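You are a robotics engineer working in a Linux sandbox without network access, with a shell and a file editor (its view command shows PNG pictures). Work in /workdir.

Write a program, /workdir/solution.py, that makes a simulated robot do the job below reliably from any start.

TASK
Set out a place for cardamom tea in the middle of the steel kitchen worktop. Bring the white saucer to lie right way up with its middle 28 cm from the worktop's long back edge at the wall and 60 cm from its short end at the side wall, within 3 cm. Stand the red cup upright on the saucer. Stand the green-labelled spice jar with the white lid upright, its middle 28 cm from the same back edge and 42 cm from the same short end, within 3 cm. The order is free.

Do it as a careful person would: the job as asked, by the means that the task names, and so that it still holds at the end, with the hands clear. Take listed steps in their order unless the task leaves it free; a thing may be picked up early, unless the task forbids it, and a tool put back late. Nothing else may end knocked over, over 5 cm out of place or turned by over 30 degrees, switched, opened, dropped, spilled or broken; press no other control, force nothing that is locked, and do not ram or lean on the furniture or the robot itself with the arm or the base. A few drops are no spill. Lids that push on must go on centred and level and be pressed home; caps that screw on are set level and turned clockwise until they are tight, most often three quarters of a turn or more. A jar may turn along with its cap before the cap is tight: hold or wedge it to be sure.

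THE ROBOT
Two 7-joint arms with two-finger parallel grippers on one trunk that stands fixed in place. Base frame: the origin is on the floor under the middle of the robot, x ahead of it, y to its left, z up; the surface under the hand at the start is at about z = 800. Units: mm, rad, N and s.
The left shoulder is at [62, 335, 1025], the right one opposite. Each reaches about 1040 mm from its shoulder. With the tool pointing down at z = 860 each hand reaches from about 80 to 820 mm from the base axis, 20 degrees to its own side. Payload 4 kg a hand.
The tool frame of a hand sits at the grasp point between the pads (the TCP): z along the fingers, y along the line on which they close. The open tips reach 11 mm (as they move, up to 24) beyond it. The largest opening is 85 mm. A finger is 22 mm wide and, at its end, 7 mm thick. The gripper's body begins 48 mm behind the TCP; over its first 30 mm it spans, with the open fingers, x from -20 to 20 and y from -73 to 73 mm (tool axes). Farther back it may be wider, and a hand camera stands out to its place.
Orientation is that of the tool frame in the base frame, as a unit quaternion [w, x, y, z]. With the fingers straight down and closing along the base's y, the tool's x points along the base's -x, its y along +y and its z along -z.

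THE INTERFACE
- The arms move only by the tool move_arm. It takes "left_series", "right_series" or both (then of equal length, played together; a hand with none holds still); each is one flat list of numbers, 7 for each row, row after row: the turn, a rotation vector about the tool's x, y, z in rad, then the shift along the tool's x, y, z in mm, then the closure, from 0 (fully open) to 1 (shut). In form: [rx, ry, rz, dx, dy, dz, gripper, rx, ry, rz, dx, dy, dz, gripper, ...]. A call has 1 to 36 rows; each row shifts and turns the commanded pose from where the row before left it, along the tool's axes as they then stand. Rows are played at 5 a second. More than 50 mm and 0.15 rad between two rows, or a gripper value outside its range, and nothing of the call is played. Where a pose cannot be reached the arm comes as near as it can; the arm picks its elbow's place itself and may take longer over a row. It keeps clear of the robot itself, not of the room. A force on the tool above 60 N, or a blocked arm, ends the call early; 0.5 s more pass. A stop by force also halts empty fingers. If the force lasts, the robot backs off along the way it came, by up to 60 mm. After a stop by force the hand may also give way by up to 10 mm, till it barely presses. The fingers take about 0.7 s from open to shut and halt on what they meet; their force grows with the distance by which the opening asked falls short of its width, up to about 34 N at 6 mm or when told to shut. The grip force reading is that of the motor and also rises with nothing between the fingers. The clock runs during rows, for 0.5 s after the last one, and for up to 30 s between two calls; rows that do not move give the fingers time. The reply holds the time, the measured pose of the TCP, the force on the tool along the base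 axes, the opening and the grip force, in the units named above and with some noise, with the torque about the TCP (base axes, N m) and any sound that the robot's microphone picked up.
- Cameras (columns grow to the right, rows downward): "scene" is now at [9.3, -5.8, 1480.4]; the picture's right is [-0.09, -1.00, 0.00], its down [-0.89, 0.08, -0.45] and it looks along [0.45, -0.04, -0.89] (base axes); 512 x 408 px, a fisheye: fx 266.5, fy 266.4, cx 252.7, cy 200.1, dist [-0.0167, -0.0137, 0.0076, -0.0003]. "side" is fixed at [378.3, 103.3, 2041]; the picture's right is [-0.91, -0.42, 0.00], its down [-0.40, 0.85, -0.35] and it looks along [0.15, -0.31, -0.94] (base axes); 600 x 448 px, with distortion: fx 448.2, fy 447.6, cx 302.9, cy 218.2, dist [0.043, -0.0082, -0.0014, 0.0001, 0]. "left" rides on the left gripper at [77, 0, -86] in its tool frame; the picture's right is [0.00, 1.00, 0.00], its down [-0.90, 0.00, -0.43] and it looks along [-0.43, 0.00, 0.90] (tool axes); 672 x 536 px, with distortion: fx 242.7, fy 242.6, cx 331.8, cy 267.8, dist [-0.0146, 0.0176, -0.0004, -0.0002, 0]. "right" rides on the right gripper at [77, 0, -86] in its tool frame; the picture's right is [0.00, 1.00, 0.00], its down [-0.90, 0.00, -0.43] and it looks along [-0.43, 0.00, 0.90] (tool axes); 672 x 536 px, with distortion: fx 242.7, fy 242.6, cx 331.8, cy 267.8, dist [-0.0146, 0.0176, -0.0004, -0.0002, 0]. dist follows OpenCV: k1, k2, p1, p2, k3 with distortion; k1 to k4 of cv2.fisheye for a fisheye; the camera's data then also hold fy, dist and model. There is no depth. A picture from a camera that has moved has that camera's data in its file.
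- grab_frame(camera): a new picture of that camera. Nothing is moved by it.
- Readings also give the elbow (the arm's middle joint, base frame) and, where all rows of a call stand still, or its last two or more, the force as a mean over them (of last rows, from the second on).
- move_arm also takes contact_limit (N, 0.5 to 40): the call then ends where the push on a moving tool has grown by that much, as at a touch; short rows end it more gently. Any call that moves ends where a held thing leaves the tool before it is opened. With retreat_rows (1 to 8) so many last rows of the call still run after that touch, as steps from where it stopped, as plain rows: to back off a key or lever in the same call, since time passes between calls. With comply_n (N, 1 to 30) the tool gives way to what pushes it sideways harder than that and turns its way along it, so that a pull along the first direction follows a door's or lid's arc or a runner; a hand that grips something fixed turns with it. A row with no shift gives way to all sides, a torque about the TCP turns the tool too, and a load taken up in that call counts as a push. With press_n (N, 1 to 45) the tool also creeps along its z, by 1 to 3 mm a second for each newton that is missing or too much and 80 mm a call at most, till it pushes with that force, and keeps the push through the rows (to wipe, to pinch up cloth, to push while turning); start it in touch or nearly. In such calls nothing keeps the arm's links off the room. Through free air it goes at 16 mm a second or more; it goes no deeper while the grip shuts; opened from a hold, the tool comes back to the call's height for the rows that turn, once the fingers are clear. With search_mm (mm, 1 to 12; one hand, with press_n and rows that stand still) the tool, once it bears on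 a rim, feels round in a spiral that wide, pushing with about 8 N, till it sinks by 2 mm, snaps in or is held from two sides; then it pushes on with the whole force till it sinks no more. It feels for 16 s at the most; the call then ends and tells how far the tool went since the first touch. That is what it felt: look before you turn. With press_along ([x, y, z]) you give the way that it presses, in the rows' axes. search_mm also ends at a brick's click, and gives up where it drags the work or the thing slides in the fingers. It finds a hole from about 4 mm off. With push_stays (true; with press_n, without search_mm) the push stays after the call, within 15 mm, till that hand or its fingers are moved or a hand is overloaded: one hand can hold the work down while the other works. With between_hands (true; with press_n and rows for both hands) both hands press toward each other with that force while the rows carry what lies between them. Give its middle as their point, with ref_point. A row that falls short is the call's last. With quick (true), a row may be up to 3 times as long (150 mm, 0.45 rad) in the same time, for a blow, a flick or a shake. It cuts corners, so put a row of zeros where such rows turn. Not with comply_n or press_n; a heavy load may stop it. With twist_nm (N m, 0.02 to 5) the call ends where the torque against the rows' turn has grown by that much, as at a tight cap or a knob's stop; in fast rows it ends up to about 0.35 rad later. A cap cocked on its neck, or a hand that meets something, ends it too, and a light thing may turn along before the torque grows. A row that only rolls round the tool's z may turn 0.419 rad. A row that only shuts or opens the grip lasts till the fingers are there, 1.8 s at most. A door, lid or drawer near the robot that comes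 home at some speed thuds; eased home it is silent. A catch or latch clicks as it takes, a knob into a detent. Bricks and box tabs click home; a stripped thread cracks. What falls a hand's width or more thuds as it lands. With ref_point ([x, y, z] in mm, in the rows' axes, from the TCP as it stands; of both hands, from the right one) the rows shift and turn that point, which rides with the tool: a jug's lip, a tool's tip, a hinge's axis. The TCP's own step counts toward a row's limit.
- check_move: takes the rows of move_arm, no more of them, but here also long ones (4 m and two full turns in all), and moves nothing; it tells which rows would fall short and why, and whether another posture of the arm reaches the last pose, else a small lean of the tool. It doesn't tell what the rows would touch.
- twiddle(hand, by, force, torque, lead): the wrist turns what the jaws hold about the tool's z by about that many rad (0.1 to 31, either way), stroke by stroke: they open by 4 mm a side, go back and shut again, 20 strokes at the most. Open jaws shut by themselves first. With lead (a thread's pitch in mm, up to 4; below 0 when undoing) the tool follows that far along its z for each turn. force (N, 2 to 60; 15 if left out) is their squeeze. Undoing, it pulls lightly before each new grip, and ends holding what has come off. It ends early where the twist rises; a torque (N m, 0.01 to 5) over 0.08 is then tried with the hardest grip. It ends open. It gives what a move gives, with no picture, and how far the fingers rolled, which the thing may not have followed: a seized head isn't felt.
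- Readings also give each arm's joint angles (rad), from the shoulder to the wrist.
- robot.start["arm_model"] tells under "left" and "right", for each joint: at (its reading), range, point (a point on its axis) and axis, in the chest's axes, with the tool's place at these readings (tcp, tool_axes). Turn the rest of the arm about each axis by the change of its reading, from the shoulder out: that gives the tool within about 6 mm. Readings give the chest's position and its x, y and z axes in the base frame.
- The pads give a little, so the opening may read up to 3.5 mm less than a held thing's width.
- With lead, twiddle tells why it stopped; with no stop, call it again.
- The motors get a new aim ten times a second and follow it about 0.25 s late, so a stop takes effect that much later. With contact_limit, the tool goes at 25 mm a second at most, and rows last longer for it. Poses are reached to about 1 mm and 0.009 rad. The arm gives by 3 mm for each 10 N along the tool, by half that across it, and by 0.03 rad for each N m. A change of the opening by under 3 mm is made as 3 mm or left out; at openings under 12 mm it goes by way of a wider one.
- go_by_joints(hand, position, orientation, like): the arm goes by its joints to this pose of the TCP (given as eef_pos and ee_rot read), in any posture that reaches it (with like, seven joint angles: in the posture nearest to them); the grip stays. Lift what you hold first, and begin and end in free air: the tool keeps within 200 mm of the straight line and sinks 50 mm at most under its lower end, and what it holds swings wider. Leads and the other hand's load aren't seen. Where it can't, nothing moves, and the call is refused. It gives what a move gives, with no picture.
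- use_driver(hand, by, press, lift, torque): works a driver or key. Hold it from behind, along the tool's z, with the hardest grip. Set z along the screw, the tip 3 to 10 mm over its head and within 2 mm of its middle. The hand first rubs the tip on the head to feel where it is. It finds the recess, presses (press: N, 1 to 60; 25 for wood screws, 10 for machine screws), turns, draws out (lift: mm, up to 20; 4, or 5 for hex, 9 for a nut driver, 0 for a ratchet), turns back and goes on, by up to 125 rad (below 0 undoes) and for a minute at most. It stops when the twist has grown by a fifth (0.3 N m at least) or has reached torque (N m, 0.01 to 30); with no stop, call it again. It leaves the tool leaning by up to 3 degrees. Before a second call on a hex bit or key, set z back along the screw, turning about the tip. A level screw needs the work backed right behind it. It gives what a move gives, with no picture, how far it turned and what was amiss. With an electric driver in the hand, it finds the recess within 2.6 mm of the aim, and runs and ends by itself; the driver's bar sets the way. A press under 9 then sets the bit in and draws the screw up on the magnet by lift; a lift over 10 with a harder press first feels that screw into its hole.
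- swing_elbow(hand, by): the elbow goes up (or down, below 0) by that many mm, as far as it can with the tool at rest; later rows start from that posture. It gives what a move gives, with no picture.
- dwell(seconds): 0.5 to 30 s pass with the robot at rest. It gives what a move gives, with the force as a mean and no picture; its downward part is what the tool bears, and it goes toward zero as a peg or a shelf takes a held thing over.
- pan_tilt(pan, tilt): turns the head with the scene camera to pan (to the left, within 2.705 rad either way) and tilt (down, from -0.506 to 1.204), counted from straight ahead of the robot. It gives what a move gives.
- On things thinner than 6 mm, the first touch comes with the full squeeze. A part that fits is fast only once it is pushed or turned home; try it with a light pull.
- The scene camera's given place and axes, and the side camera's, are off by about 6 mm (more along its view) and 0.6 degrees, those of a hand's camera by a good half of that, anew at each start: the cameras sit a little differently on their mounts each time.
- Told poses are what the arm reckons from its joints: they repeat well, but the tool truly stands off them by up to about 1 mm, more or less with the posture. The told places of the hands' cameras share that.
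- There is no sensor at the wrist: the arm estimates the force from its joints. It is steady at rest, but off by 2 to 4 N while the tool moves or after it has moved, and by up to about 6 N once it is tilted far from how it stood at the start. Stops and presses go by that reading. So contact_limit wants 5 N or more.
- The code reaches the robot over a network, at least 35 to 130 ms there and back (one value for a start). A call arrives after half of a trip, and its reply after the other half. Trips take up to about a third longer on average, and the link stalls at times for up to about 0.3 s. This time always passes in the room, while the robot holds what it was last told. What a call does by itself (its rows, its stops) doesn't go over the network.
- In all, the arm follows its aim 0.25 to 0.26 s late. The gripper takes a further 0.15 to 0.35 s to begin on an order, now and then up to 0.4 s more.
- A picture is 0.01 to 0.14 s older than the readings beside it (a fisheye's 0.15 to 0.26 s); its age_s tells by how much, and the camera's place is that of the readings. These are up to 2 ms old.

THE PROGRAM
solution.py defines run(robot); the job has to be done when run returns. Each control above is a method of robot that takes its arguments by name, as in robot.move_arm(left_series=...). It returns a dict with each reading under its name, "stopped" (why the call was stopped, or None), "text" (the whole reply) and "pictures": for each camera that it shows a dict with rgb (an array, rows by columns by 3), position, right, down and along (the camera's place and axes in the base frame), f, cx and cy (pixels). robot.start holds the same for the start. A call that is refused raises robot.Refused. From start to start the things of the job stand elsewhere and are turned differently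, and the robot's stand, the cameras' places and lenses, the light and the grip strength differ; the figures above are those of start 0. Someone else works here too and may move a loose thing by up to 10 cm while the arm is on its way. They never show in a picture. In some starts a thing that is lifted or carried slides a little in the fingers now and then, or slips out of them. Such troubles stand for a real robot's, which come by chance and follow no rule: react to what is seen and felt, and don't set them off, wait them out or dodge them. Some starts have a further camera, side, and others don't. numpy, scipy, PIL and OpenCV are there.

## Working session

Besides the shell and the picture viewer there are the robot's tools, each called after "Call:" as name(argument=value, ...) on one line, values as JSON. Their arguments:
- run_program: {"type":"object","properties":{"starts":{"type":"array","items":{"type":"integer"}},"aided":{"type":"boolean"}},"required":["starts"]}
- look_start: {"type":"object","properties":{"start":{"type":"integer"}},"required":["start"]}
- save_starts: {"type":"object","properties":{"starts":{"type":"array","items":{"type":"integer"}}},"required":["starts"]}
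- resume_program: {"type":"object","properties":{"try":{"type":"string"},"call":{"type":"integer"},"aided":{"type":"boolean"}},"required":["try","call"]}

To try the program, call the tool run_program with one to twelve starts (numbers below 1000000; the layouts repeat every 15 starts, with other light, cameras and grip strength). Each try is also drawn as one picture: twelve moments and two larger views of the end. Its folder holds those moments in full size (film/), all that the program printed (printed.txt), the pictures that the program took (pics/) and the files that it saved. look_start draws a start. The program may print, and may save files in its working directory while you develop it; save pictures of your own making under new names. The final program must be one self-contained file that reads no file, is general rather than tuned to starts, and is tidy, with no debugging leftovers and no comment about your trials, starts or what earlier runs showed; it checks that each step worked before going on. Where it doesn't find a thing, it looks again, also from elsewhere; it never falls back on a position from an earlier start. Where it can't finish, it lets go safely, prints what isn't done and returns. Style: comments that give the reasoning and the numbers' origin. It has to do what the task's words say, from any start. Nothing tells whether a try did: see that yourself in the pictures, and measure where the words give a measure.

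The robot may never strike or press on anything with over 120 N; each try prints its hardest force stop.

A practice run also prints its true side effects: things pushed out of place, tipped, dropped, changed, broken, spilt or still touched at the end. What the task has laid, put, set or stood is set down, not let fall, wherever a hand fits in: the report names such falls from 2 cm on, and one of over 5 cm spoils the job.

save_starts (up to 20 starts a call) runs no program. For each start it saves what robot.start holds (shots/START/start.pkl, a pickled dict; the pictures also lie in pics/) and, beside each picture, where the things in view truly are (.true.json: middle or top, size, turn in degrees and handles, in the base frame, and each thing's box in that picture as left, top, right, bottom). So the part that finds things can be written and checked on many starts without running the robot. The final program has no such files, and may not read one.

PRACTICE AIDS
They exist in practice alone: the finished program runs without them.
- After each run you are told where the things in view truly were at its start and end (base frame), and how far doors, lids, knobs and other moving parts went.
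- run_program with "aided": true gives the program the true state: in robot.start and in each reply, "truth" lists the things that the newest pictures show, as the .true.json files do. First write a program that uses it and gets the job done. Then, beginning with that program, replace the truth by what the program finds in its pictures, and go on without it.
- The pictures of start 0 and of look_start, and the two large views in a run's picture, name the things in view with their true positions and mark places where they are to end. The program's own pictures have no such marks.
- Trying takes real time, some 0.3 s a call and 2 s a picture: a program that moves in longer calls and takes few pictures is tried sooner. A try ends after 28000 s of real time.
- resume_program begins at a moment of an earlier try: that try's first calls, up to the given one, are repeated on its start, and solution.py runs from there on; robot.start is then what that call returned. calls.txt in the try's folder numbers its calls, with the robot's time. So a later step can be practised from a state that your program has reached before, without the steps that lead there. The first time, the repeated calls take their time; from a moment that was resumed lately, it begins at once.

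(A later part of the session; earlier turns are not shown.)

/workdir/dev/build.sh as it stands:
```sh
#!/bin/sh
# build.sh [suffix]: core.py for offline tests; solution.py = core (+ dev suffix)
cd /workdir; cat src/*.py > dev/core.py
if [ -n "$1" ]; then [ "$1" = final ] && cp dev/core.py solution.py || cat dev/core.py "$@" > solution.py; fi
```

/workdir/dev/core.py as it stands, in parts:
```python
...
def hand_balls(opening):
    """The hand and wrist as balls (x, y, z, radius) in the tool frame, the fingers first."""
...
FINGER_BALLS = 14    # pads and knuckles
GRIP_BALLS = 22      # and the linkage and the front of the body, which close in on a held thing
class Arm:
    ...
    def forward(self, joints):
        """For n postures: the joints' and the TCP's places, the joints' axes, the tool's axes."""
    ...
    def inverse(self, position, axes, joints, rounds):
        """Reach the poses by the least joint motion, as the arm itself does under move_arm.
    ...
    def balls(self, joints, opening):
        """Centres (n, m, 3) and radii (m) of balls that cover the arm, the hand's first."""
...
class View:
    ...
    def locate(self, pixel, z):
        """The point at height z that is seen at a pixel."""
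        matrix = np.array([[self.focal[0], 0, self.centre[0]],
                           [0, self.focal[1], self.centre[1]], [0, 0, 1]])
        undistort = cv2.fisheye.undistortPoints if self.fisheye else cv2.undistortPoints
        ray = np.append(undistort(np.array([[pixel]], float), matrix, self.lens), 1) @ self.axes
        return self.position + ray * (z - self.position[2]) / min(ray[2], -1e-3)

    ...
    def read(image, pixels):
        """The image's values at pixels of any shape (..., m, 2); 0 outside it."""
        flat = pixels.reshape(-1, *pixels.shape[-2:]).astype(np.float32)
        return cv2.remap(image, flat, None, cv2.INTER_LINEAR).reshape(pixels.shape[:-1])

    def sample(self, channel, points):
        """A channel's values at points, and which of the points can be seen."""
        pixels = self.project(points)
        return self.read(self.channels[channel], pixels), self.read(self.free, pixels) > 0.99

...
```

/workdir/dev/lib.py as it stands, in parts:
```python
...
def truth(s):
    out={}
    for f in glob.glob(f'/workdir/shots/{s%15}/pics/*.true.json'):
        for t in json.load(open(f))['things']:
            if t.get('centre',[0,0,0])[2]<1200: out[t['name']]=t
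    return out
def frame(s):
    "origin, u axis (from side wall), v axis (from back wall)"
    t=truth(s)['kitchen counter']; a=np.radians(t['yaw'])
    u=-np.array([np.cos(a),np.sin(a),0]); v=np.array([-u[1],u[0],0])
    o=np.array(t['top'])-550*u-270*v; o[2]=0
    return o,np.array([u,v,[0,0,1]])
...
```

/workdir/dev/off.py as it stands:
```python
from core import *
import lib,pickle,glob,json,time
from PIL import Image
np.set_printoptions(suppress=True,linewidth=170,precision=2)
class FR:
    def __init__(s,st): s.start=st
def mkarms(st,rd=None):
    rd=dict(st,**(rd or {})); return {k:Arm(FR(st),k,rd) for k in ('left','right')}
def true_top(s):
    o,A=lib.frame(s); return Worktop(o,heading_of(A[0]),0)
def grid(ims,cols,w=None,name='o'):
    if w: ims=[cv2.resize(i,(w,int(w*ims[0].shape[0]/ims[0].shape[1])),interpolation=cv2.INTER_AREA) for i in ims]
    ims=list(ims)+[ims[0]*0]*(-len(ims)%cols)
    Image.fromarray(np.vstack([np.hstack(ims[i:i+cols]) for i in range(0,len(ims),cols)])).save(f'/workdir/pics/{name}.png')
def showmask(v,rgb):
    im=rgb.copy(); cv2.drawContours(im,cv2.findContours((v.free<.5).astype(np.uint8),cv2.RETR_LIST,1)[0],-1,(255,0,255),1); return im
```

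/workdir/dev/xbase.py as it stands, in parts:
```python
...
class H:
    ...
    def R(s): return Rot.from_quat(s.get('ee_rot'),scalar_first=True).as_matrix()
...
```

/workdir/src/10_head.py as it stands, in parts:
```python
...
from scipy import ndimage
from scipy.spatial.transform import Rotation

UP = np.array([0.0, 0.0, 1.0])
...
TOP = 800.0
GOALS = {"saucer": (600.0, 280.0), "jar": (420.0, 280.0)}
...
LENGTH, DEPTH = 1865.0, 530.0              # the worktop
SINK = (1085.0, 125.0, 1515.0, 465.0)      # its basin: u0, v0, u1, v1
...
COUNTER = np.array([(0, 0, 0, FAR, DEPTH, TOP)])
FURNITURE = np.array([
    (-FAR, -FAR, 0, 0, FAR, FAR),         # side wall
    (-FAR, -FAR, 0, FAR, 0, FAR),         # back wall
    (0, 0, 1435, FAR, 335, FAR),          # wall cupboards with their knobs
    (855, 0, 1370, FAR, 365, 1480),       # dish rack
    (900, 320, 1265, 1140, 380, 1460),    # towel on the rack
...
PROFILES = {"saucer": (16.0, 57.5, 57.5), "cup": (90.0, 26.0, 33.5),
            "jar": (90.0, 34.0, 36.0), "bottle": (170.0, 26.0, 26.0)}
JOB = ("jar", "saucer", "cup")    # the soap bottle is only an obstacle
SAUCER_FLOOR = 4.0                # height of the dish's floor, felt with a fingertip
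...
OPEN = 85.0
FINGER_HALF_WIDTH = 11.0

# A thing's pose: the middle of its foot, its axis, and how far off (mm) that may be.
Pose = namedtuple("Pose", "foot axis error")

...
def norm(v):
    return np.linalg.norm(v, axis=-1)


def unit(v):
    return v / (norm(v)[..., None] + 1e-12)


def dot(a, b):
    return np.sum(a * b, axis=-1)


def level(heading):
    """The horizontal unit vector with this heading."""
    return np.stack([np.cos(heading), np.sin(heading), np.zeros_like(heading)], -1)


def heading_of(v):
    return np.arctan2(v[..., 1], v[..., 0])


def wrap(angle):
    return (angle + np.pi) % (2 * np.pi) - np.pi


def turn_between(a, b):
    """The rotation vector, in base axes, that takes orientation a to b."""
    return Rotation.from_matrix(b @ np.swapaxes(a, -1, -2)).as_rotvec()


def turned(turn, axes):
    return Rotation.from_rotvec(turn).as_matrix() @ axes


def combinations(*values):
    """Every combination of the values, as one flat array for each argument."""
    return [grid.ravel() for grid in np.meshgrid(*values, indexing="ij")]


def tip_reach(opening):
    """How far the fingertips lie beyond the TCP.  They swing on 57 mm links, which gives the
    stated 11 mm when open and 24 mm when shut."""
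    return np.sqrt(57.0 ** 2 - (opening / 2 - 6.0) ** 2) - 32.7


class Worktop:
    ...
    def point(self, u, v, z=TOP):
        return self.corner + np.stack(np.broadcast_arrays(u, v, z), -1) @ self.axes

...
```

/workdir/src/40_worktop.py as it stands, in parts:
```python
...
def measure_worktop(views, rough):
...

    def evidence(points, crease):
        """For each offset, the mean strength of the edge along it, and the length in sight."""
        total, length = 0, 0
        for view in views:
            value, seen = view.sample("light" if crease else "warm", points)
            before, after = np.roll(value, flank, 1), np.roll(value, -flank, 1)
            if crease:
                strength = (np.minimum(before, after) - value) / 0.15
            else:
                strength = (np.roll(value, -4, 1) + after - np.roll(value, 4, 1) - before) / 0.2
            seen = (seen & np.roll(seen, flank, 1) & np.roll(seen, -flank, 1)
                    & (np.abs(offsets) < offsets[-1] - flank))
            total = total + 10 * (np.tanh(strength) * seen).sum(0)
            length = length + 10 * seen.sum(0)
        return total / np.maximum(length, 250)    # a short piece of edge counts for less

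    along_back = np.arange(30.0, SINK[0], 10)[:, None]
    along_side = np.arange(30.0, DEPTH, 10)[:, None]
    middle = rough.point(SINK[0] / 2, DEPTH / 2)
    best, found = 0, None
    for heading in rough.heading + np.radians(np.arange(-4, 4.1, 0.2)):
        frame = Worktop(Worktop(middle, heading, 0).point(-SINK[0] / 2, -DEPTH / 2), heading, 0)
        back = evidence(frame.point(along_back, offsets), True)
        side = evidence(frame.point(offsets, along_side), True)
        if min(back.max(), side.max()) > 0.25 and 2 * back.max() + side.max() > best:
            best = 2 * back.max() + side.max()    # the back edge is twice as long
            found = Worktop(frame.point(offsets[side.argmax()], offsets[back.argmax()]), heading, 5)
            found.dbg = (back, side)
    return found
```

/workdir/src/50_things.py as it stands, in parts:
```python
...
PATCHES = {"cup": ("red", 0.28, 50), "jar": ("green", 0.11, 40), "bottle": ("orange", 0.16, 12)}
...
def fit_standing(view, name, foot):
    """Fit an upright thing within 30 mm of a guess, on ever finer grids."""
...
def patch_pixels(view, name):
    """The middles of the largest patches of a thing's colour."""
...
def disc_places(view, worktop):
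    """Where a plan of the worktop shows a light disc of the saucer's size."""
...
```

```bash
cd /workdir/src; python - <<'E'
p='40_worktop.py';s=open(p).read()
a=s.index("    def evidence(");b=s.index("    along_back =")
s=s[:a]+'''    def crease(points):
        """For each offset, the mean strength of a crease along it."""
        total, length = 0, 0
        for view in views:
            light, seen = view.sample("light", points)
            depth = np.minimum(np.roll(light, flank, 1), np.roll(light, -flank, 1)) - light
            seen = (seen & np.roll(seen, flank, 1) & np.roll(seen, -flank, 1)
                    & (np.abs(offsets) < offsets[-1] - flank))
            total = total + 10 * (np.tanh(depth / 0.15) * seen).sum(0)
            length = length + 10 * seen.sum(0)
        return total / np.maximum(length, 250)    # a short piece of edge counts for less

'''+s[b:]
s=s.replace("evidence(frame.point(along_back, offsets), True)","crease(frame.point(along_back, offsets))").replace("evidence(frame.point(offsets, along_side), True)","crease(frame.point(offsets, along_side))")
open(p,'w').write(s)
E
cat >> 50_things.py <<'E'
def find_thing(view, name, worktop, known):
    """The best fit of a thing in a picture, or None if nothing there is clearly that thing."""
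    if name == "saucer":
        guesses = disc_places(view, worktop)
    else:
        height = PATCHES[name][2]
        guesses = [view.locate(pixel, TOP + height) - height * UP
                   for pixel in patch_pixels(view, name)]
    if name in known:
        guesses.append(np.append(known[name].foot[:2], TOP))
    fits = []
    for guess in guesses:
        u, v, _ = worktop.local(guess)
        if -40 < u < SINK[0] + 60 and -20 < v < DEPTH + 50:
            if name == "cup" and "saucer" in known and norm(guess - known["saucer"].foot) < 35:
                guess = guess + SAUCER_FLOOR * UP
            fits.append(fit_standing(view, name, guess))
    fits = [fit for fit in fits if fit.in_sight > 0.55 and fit.edged > 0.72]
    return max(fits, key=lambda fit: fit.score, default=None)


def finger_evidence(view, arm, shifts):
    """How well the open pads' inner edges show, were the camera shifted along the tool's y."""
    x, shift = np.meshgrid(np.arange(-2.0, 5.0), shifts)
    evidence = 0
    for side in (-1, 1):
        for inward in (-1, 1):    # the room between the pads is lighter than they are
            y = side * (arm.opening / 2 - 1.2 * inward) - shift
            points = np.stack([x, y, np.full_like(x, tip_reach(OPEN))], -1)
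            evidence += inward * view.sample("light", arm.position + points @ arm.axes.T)[0].mean(1)
    return evidence


E
cat > 60_plan.py <<'E'
# ---------------------------------------------------------------------------------------------
# Planning
# ---------------------------------------------------------------------------------------------

# Cup and jar are taken above their middle, so that they hang upright, and high enough for
# their rims to stay short of the gripper's body, 48 mm behind the TCP, at any tilt.
GRIP_HEIGHT = 65.0
# They travel just high enough to clear the saucer's 16 mm rim with room to spare.
CARRY_HEIGHT = 32.0
# The saucer is wider than the jaws and too low to get a finger under, so it is slid, by two
# fingertips set on its floor this far apart.
SLIDE_OPENING = 22.0
LEAST_GAP = 4.0       # between any ball of the arm and anything else
LEAST_SLACK = 0.12    # between a joint and the end of its range

# How to move one thing: the hand's posture over it, the tool's axes on taking and on leaving it,
# the two points that its foot passes on the way, and where it ends.
Plan = namedtuple("Plan", "cost arm name joints take leave route goal")


def box_gap(points, boxes):
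    """The distance from points to the nearest box; below zero inside."""
    out = np.maximum(boxes[:, :3] - points[..., None, :], points[..., None, :] - boxes[:, 3:])
    return (norm(np.maximum(out, 0)) + np.minimum(out.max(-1), 0)).min(-1)


def thing_gap(points, name, pose):
    """The distance from points to a thing, taken as a cylinder widened by its uncertainty."""
    height, _, radius = PROFILES[name]
    along = dot(points - pose.foot, pose.axis)
    across = norm(points - pose.foot - along[..., None] * pose.axis) - radius - pose.error / 2
    along = np.abs(along - height / 2) - height / 2
    return (np.hypot(np.maximum(along, 0), np.maximum(across, 0))
            + np.minimum(np.maximum(along, across), 0))


def ball_gap(points, centres, radii):
    return (cdist(points.reshape(-1, 3), centres) - radii).min(1).reshape(points.shape[:-1])


def tightness(gap, enough):
    """A cost that is nothing for a gap wide enough and rises to 6 as it closes."""
    return 6 * np.maximum(1 - gap / enough, 0) ** 2


def tool_axes(toward, tilt, axis=UP):
    """Fingers that point down a thing's axis, tilted toward a direction; the camera on top."""
    cosine, sine = np.cos(tilt)[..., None], np.sin(tilt)[..., None]
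    x, z = toward * cosine + axis * sine, toward * sine - axis * cosine
    return np.stack([x, np.cross(z, x), z], -1)


def tcp_at(name, foot, axes, axis=UP):
    """Where the TCP is when a tool with these axes has hold of a thing."""
    if name == "saucer":    # the fingertips' lower edges bear on the middle of the dish
        return (foot + SAUCER_FLOOR * UP - tip_reach(SLIDE_OPENING) * axes[..., 2]
                + FINGER_HALF_WIDTH * axes[..., 0])
    return foot + GRIP_HEIGHT * axis - 2.0 * axes[..., 2]


def stand_off(name, axes):
    """From a hold to where the hand is above all things and its camera sees this one whole."""
    return (85.0 if name == "saucer" else 55.0) * UP - 60.0 * axes[..., 2]


class Planner:
    """Tries moves on the model of the arms, the kitchen and the things as last seen."""

    # The robot's own mast with the head, as balls, and its chest plate, as seen in the pictures.
    MAST = np.array([(-20, 0, z, 55) for z in range(900, 1450, 50)] + [(-20, 0, 1490, 110)], float)
    PLATE = np.array([(-120, -440, 800, 140, 440, 900)], float)
    # Moves by the joints are less exact, so they keep above anything as tall as cup and jar.
    LAYER = COUNTER + (0, 0, 0, 0, 0, 95)

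    def __init__(self, arms, worktop, things):
        self.arms, self.worktop, self.things = arms, worktop, things
        self.random = np.random.default_rng(0)

    def other(self, arm):
        return next(a for a in self.arms.values() if a is not arm)

    def gap(self, arm, joints, opening, target=None):
        """For n postures, the least gap to anything.  At work on a target the gripper may touch
        it, and the other arm does not count, since it will make way."""
        centres, radii = arm.balls(joints, opening)
        local = self.worktop.local(centres)
        gaps = box_gap(local, COUNTER if target else self.LAYER)
        if target == "saucer":
            gaps[:, :FINGER_BALLS] = np.inf
        gaps = np.minimum(gaps, box_gap(local, FURNITURE))
        gaps = np.minimum(gaps, ball_gap(centres, self.MAST[:, :3], self.MAST[:, 3]))
        for name, pose in self.things.items():
            first = (FINGER_BALLS if name == "saucer" else GRIP_BALLS) if name == target else 0
            gaps[:, first:] = np.minimum(gaps[:, first:], thing_gap(centres[:, first:], name, pose))
        if not target:
            other = self.other(arm)
            other_centres, other_radii = other.balls(other.joints, other.opening)
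            gaps = np.minimum(gaps, ball_gap(centres, other_centres[0], other_radii + 15))
        # The arm's last balls are its own pedestal, which only the hand could run into.
        hand = centres[:, :len(hand_balls(opening))]
        own = np.minimum(box_gap(hand, self.PLATE), ball_gap(hand, centres[0, -3:], radii[-3:] + 30))
        gaps[:, :own.shape[1]] = np.minimum(gaps[:, :own.shape[1]], own)
        return (gaps - radii)[:, :-3].min(1)

    def way(self, arm, goal):
        """Postures that lead the empty hand to a goal posture through free air, or None."""
        start = arm.joints
        ends = self.gap(arm, np.array([start, goal]), OPEN)
        shares = np.linspace(0, 1, 17)[:, None, None]
        for count, spread in ((60, 0.3), (300, 0.6), (300, 1.0)):
            detours = self.random.normal(0, spread, (count, 7)) * self.random.random((count, 1))
            detours[0] = 0
            stops = [np.clip(start + share * (goal - start) + bulge * detours,
                             arm.low + 0.1 * bulge, arm.high - 0.1 * bulge)
                     for share, bulge in ((0, 0), (0.2, 1), (0.5, 1), (0.8, 1), (1, 0))]
            path = np.concatenate([a + shares * (b - a) for a, b in zip(stops, stops[1:])])
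            gaps = self.gap(arm, path.reshape(-1, 7), OPEN).reshape(path.shape[:2])
            cost = norm(detours) + 3 * tightness(gaps, 60).mean(0) + tightness(gaps.min(0), 30)
            cost[0] -= 0.3
            cost[gaps.min(0) < min(15, ends.min() - 3)] = np.inf
            best = cost.argmin()
            if np.isfinite(cost[best]):
                corners = [start, stops[1][best], stops[3][best], goal] if best else [start, goal]
                return [posture for a, b in zip(corners, corners[1:])
                        for posture in self.stages(arm, a, b)]
        return None

    def stages(self, arm, start, goal):
        """Cut a swing into parts that stay well within what go_by_joints allows: 200 mm off the
        straight line and 50 mm below its lower end."""
        tcp = arm.forward(np.linspace(start, goal, 9))[0][:, 7]
        if (norm(tcp - np.linspace(tcp[0], tcp[-1], 9)).max() < 110
                and tcp[:, 2].min() > min(tcp[0, 2], tcp[-1, 2]) - 25):
            return [goal]
        middle = (start + goal) / 2
        return self.stages(arm, start, middle) + self.stages(arm, middle, goal)

    def random_postures(self, arm, heading, spread, count):
        draw = lambda low, high: self.random.uniform(low, high, count)
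        postures = arm.posture(heading + draw(-spread, spread), draw(0.1, 1.1), draw(0.6, 2.3),
                               draw(-0.4, 1.6), draw(-0.3, 0.3), draw(-1.2, 1.2), draw(-1, 1))
        return postures[arm.slack(postures) > 0.2]

    def viewpoints(self, points):
        """(cost, arm, posture) for hand-camera views of all the points, the best first."""
        options = []
        for arm in self.arms.values():
            postures = self.random_postures(arm, heading_of(points.mean(0) - arm.shoulder), 0.9, 6000)
            places, _, tool = arm.forward(postures)
            sight = points - (places[:, 7] + tool @ CAMERA_PLACE)[:, None]
            right, down, along = np.moveaxis(sight @ tool @ CAMERA_AXES.T, -1, 0)
            # The picture spans +-1.37 by +-1.1; the fingers cover it from 0.15 down.
            framed = ((np.abs(right) < 1.1 * along) & (down > -0.9 * along)
                      & (down < 0.08 * along) & (sight[..., 2] < -180)).all(1)
            if framed.any():
                postures, sight = postures[framed], sight[framed]
                gap = self.gap(arm, postures, OPEN) - self.worktop.error
                # A pixel covers distance squared over height of the worktop: near and steep is best.
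                cost = ((dot(sight, sight) / -sight[..., 2]).max(1) / 250 + tightness(gap, 70)
                        + 0.3 * norm(postures - arm.joints))
                options += [(c, arm, q) for c, q, g in zip(cost, postures, gap) if g > 25]
        return sorted(options, key=lambda option: option[0])[:4]

    def resting_postures(self, arm, busy_postures):
        """Where an idle arm can wait while the other one works; nothing if it may stay."""
        centres, radii = self.other(arm).balls(busy_postures, OPEN)
        postures = np.vstack([arm.joints, self.random_postures(arm, 0.0, 2.4, 1200)])
        own_centres, own_radii = arm.balls(postures, OPEN)
        apart = (ball_gap(own_centres, centres.reshape(-1, 3), np.tile(radii, len(centres)))
                 - own_radii).min(1)
        if apart[0] > 110:
            return []
        cost = (tightness(apart, 300) + tightness(self.gap(arm, postures, OPEN), 110)
                + 0.3 * norm(postures - arm.joints))
        return postures[1:][np.argsort(cost[1:])[:4]]

    def holds(self, arm, name, tcp, axes):
        """For n poses of the tool at a thing, the best posture and its cost (inf for none)."""
        wrist = tcp - norm(arm.links[7] - arm.links[5]) * axes[..., 2] - arm.shoulder
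        heading = heading_of(wrist)
        roll = wrap(heading_of(np.cross(UP, axes[..., 1])) - heading)
        seeds = [arm.posture(heading, 0.7, 1.4, bend, swivel, 0.0, roll)
                 for bend in (-0.5, 0.7) for swivel in (-0.45, 0.0, 0.45)]
        seeds = np.array(seeds + [np.tile(arm.joints, (len(tcp), 1))])
        joints, miss = arm.inverse(np.tile(tcp, (len(seeds), 1)), np.tile(axes, (len(seeds), 1, 1)),
                                   seeds.reshape(-1, 7), 20)
        gap, slack = self.gap(arm, joints, OPEN, name), arm.slack(joints)
        cost = tightness(gap, 35) + tightness(slack, 0.7) + 0.25 * np.abs(joints[:, [2, 4, 6]]).sum(1)
        cost[(miss > 1) | (gap < LEAST_GAP) | (slack < LEAST_SLACK)] = np.inf
        cost = cost.reshape(len(seeds), -1)
        return joints.reshape(seeds.shape)[cost.argmin(0), np.arange(len(tcp))], cost.min(0)

    def load_gap(self, name, feet):
        """How far a moved thing with its foot at these points is from all that it must miss."""
        radius = PROFILES[name][2]
        u, v, z = np.moveaxis(self.worktop.local(feet), -1, 0)
        # Clear of the walls, and with its middle well on the worktop in case it comes loose.
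        gap = np.minimum(np.minimum(u, v) - radius, np.minimum(SINK[0] - u, DEPTH - v) - 25)
        for other, pose in self.things.items():
            if other != name:
                height, _, width = PROFILES[other]
                middle = pose.foot + height / 2 * pose.axis
                top = middle[2] + height / 2 * abs(pose.axis[2]) + width * norm(pose.axis[:2])
                beside = thing_gap(feet + (middle[2] - z)[..., None] * UP, other, pose) - radius
                gap = np.minimum(gap, np.maximum(beside, 2 * (z - top)))    # heights are surer
        return gap

    def routes(self, name, start, goal):
        """The best few ways for a thing's foot, as pairs of points to pass, with their costs."""
        lift = 0.0 if name == "saucer" else CARRY_HEIGHT
        start, goal = (np.append(point[:2], TOP + lift) for point in (start, goal))
        aside = unit(np.cross(UP, goal - start))
        detours = [d * aside for d in (-240, -180, -120, -60, 60, 120, 180, 240)]
        routes = [[start + share * (goal - start) + detour for share in shares]
                  for shares in ((0.33, 0.67), (0, 0.5), (0.5, 1), (0, 1)) for detour in detours]
        routes.append([start + share * (goal - start) for share in (0.33, 0.67)])
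        if lift:
            routes.append([start + 90 * UP, goal + 90 * UP])    # over the top of cup or jar
        routes = np.array(routes)
        corners = [start + 0 * routes[:, 0], routes[:, 0], routes[:, 1], goal + 0 * routes[:, 0]]
        path = np.concatenate([np.linspace(a, b, 20) for a, b in zip(corners, corners[1:])])
        gaps = self.load_gap(name, path)
        cost = (norm(np.diff(path, axis=0)).sum(0) / 150 + 3 * tightness(gaps, 35).mean(0)
                + tightness(gaps.min(0), 25) + (routes[:, 0, 2] - start[2]) / 10)
        usable = gaps.min(0) > min(10, gaps[[0, -1]].min() - 1)
        order = np.argsort(cost[usable])[:7]
        return routes[usable][order], cost[usable][order]

    def trial(self, arm, joints, poses, openings, name):
        """Play straight moves through the poses (tcp, axes) from n postures.  Returns for each
        a cost (inf if it fails) and the postures passed at the poses."""
        places, _, axes = arm.forward(joints)
        tcp = places[:, 7]
        least_gap, least_slack, travel, sound = np.inf, np.inf, 0, True
        passed = [joints]
        for (goal, goal_axes), opening in zip(poses, openings):
            shift, turn = goal - tcp, turn_between(axes, goal_axes)
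            count = int(max(norm(shift).max() / 25, norm(turn).max() / 0.12)) + 1
            for share in np.arange(1, count + 1) / count:
                before = joints
                joints, miss = arm.inverse(tcp + share * shift, turned(share * turn, axes), joints, 3)
                step = np.abs(joints - before).max(1)
                travel, sound = travel + step, sound & (miss < 1.5) & (step < 0.4)
                least_gap = np.minimum(least_gap, self.gap(arm, joints, opening, name))
                least_slack = np.minimum(least_slack, arm.slack(joints))
            tcp, axes = tcp + shift, turned(turn, axes)
            passed.append(joints)
        cost = tightness(least_gap, 35) + tightness(least_slack, 0.7) + 0.4 * travel
        sound &= (least_gap >= LEAST_GAP) & (least_slack >= LEAST_SLACK)
        return np.where(sound, cost, np.inf), np.stack(passed, 1)

    def course(self, name, take, leave, route, goal):
        """The tool's poses for a whole move: at the thing, lifted, the route's two points, over
        the goal, at the goal and withdrawn.  Works on one plan or on many."""
        pose = self.things[name]
        lift = 0.0 if name == "saucer" else CARRY_HEIGHT
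        first, last = (np.append(point[:2], TOP + lift) for point in (pose.foot, goal))
        feet = np.array(np.broadcast_arrays(first, route[..., 0, :], route[..., 1, :], last))
        gone = np.cumsum(norm(np.diff(feet, axis=0, prepend=feet[:1])[..., :2]) + 1e-6, 0)
        turn = turn_between(take, leave)
        poses = [(tcp_at(name, pose.foot, take), take)]
        for foot, share in zip(feet, gone / gone[-1]):
            axes = turned(turn * share[..., None], take)
            poses.append((tcp_at(name, foot, axes), axes))
        down = tcp_at(name, goal, leave)
        return poses + [(down, leave), (down + stand_off(name, leave), leave)]

    def rehearse(self, plan, joints):
        """Trial of a plan (or of n plans in one) from these postures."""
        held = SLIDE_OPENING if plan.name == "saucer" else 2 * PROFILES[plan.name][2]
        loose = SLIDE_OPENING if plan.name == "saucer" else OPEN
        poses = self.course(plan.name, plan.take, plan.leave, plan.route, plan.goal)
        return self.trial(plan.arm, joints, poses, [loose] + [held] * (len(poses) - 2) + [loose],
                          plan.name)

    def plan(self, name, goal):
        """The best way, with either arm, to bring a thing to a goal; None if there is none."""
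        pose = self.things[name]
        routes, route_costs = self.routes(name, pose.foot, goal)
        # Tilting the hand adds up to 300 mm of reach and keeps its camera off the walls.  At the
        # saucer the gripper's body would meet the rim beyond 60 degrees.
        heading, tilt = combinations(self.worktop.heading + np.radians(np.arange(0, 360, 15)),
                                     np.radians(np.arange(10, 61 if name == "saucer" else 81, 10)))
        axes = tool_axes(level(heading), tilt)
        afterwards = Planner(self.arms, self.worktop, {**self.things, name: Pose(goal, UP, 0)})
        plans = []
        for arm in self.arms.values():
            joints, take_cost = self.holds(arm, name, tcp_at(name, pose.foot, axes), axes)
            take_cost += np.abs(tilt - 0.55) + 0.3 * norm(joints - arm.joints)
            leave_cost = afterwards.holds(arm, name, tcp_at(name, goal, axes), axes)[1]
            # A held thing stays upright only if the tilt is kept; fingertips in a dish may roll.
            retilt = np.abs(tilt[:, None] - tilt)
            swing = np.abs(wrap(heading[:, None] - heading))
            cost = take_cost[:, None] + leave_cost + 0.4 * swing + 3 * retilt
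            cost[(swing > 2.7) | ((retilt > 0) & (name != "saucer"))] = np.inf
            pairs = np.argsort(cost, axis=None)[:min(50, np.isfinite(cost).sum())]
            pair, route = combinations(pairs, np.arange(len(routes)))
            if len(pair):
                take, leave = np.unravel_index(pair, cost.shape)
                over, miss = arm.inverse(
                    tcp_at(name, pose.foot, axes[take]) + stand_off(name, axes[take]),
                    axes[take], joints[take], 8)
                many = Plan(0, arm, name, over, axes[take], axes[leave], routes[route], goal)
                total = self.rehearse(many, over)[0] + 0.5 * cost[take, leave] + route_costs[route]
                total[(miss > 1) | (self.gap(arm, over, OPEN, name) < 10)] = np.inf
                i = total.argmin()
                if np.isfinite(total[i]):
                    plans.append(Plan(total[i], arm, name, over[i], many.take[i], many.leave[i],
                                      many.route[i], goal))
        return min(plans, key=lambda plan: plan.cost, default=None)


E
python - <<'E'
p='/workdir/src/10_head.py';s=open(p).read()
s=s.replace("from scipy.spatial.transform","from scipy.spatial.distance import cdist\nfrom scipy.spatial.transform")
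s=s.replace('''FINGER_HALF_WIDTH = 11.0
''','''FINGER_HALF_WIDTH = 11.0
CAMERA_PLACE = np.array([77.0, 0.0, -86.0])
CAMERA_AXES = np.array([[0, 1, 0], [-0.9, 0, -0.43], [-0.43, 0, 0.9]])
''')
open(p,'w').write(s)
E
cd ../dev; ./build.sh; cat >> off.py <<'E'
NAMES={'saucer':'saucer','cup':'cup','cardamom jar':'jar','hand soap bottle':'bottle'}
def true_things(s):
    return {NAMES[k]:Pose(np.array(t['centre'][:2]+[800.]),UP,4) for k,t in lib.truth(s).items() if k in NAMES}
def desc(p,top):
    f=lambda R:(round(np.degrees(wrap(heading_of(R[:,2])-top.heading))),round(np.degrees(np.arccos(-R[2,2]))))
    return f'{p.name} {p.arm.side} c{p.cost:.1f} {f(p.take)}->{f(p.leave)} via{top.local(p.route).round().astype(int).tolist()}'
E
cat > t8.py <<'E'
from off import *
for s in range(15):
    top=true_top(s);A=mkarms(lib.start(s));T=true_things(s);P=Planner(A,top,T);t=time.time()
    for n in JOB:
        g=top.point(*GOALS['jar' if n=='jar' else 'saucer'])+UP*4*(n=='cup')
        p=P.plan(n,g); print(s,desc(p,top) if p else n+' NONE'); T[n]=Pose(g,UP,4)
    v=P.viewpoints(top.point(np.array([0,0,500]),np.array([0,450,0])))
    print('    ',round(time.time()-t,1),v and (round(v[0][0],1),v[0][1].side))
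E
python t8.py
```

```text
0 jar right c6.1 (180, 60)->(-165, 60) via[[171, 279, 832], [297, 279, 832]]
0 saucer right c2.9 (-75, 30)->(-75, 30) via[[780, 241, 800], [689, 261, 800]]
0 cup right c4.8 (-120, 10)->(-90, 10) via[[398, 420, 832], [501, 349, 832]]
     12.4 (np.float64(4.7), 'right')
1 jar right c2.7 (-135, 30)->(-120, 30) via[[254, 299, 832], [338, 289, 832]]
1 saucer right c2.6 (-90, 20)->(-90, 20) via[[727, 357, 800], [662, 318, 800]]
1 cup right c2.8 (-105, 10)->(-105, 10) via[[526, 409, 832], [563, 343, 832]]
     6.9 (np.float64(5.3), 'right')
2 jar left c1.5 (-150, 30)->(-135, 30) via[[372, 347, 832], [397, 313, 832]]
2 saucer left c3.7 (15, 30)->(-75, 30) via[[784, 357, 800], [691, 318, 800]]
2 cup left c2.0 (-150, 20)->(-135, 20) via[[541, 362, 832], [571, 320, 832]]
     5.5 (np.float64(5.1), 'left')
3 jar right c1.5 (-120, 30)->(-120, 30) via[[389, 337, 832], [405, 308, 832]]
3 saucer right c2.8 (-75, 20)->(-90, 20) via[[750, 360, 800], [674, 320, 800]]
3 cup right c2.4 (-105, 10)->(-105, 10) via[[556, 389, 832], [578, 333, 832]]
     7.3 (np.float64(5.3), 'right')
4 jar right c4.4 (180, 40)->(-135, 40) via[[214, 458, 832], [333, 394, 832]]
4 saucer right c1.9 (-75, 20)->(-75, 20) via[[648, 355, 800], [623, 317, 800]]
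4 cup right c4.2 (-105, 30)->(-90, 30) via[[388, 151, 832], [498, 156, 832]]
     6.4 (np.float64(4.6), 'right')
5 jar left c2.7 (-150, 30)->(-150, 30) via[[472, 417, 832], [445, 348, 832]]
5 saucer left c4.3 (0, 30)->(-60, 30) via[[846, 355, 800], [719, 347, 800]]
5 cup left c2.3 (-90, 20)->(-120, 20) via[[717, 243, 832], [658, 262, 832]]
     6.6 (np.float64(5.4), 'left')
6 jar right c3.2 (-120, 70)->(-105, 70) via[[311, 403, 832], [367, 340, 832]]
6 saucer left c6.2 (-90, 30)->(-135, 20) via[[838, 267, 800], [717, 273, 800]]
6 cup left c2.1 (-150, 30)->(-135, 30) via[[584, 368, 832], [592, 323, 832]]
     7.1 (np.float64(5.4), 'right')
7 jar right c12.8 (-165, 40)->(-150, 40) via[[169, 308, 832], [296, 294, 832]]
7 saucer left c2.3 (-135, 40)->(-135, 40) via[[719, 277, 800], [659, 279, 800]]
7 cup left c2.8 (-135, 50)->(-135, 50) via[[529, 314, 832], [565, 297, 832]]
     8.6 (np.float64(4.7), 'right')
8 jar right c4.6 (-120, 30)->(-120, 30) via[[275, 145, 832], [432, 161, 832]]
8 saucer right c2.4 (-75, 30)->(-90, 30) via[[717, 356, 800], [657, 317, 800]]
8 cup right c4.7 (-150, 20)->(-90, 20) via[[303, 408, 832], [453, 404, 832]]
     8.9 (np.float64(4.7), 'right')
9 jar right c4.4 (180, 40)->(-135, 40) via[[210, 454, 832], [330, 393, 832]]
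9 saucer right c3.1 (-60, 20)->(-75, 20) via[[744, 409, 800], [671, 344, 800]]
9 cup right c4.2 (-120, 30)->(-90, 30) via[[379, 165, 832], [490, 163, 832]]
     9.5 (np.float64(4.6), 'right')
10 jar NONE
10 saucer right c2.5 (-90, 50)->(-105, 50) via[[683, 369, 800], [641, 324, 800]]
10 cup right c11.2 (-90, 60)->(-90, 60) via[[447, 407, 832], [535, 371, 832]]
     9.7 (np.float64(5.5), 'right')
11 jar right c1.7 (-120, 30)->(-120, 30) via[[415, 356, 832], [417, 317, 832]]
11 saucer right c3.6 (-105, 20)->(-105, 20) via[[836, 318, 800], [728, 271, 800]]
11 cup right c2.3 (-105, 20)->(-105, 20) via[[659, 376, 832], [629, 328, 832]]
     8.1 (np.float64(4.6), 'right')
12 jar right c2.2 (-120, 80)->(-120, 80) via[[373, 287, 832], [397, 283, 832]]
12 saucer left c4.1 (-105, 20)->(-135, 20) via[[787, 278, 800], [702, 250, 800]]
12 cup left c2.1 (-150, 30)->(-135, 30) via[[633, 358, 832], [616, 318, 832]]
     7.2 (np.float64(5.5), 'right')
13 jar right c3.2 (-135, 30)->(-105, 30) via[[211, 330, 832], [317, 304, 832]]
13 saucer right c3.1 (-60, 30)->(-90, 30) via[[812, 280, 800], [704, 280, 800]]
13 cup left c2.4 (-135, 40)->(-135, 40) via[[569, 401, 832], [585, 339, 832]]
     8.1 (np.float64(4.7), 'right')
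14 jar right c3.3 (-120, 70)->(-105, 70) via[[297, 407, 832], [360, 343, 832]]
14 saucer NONE
14 cup right c2.7 (-90, 50)->(-105, 50) via[[714, 349, 832], [656, 314, 832]]
     9.4 (np.float64(5.5), 'right')
```

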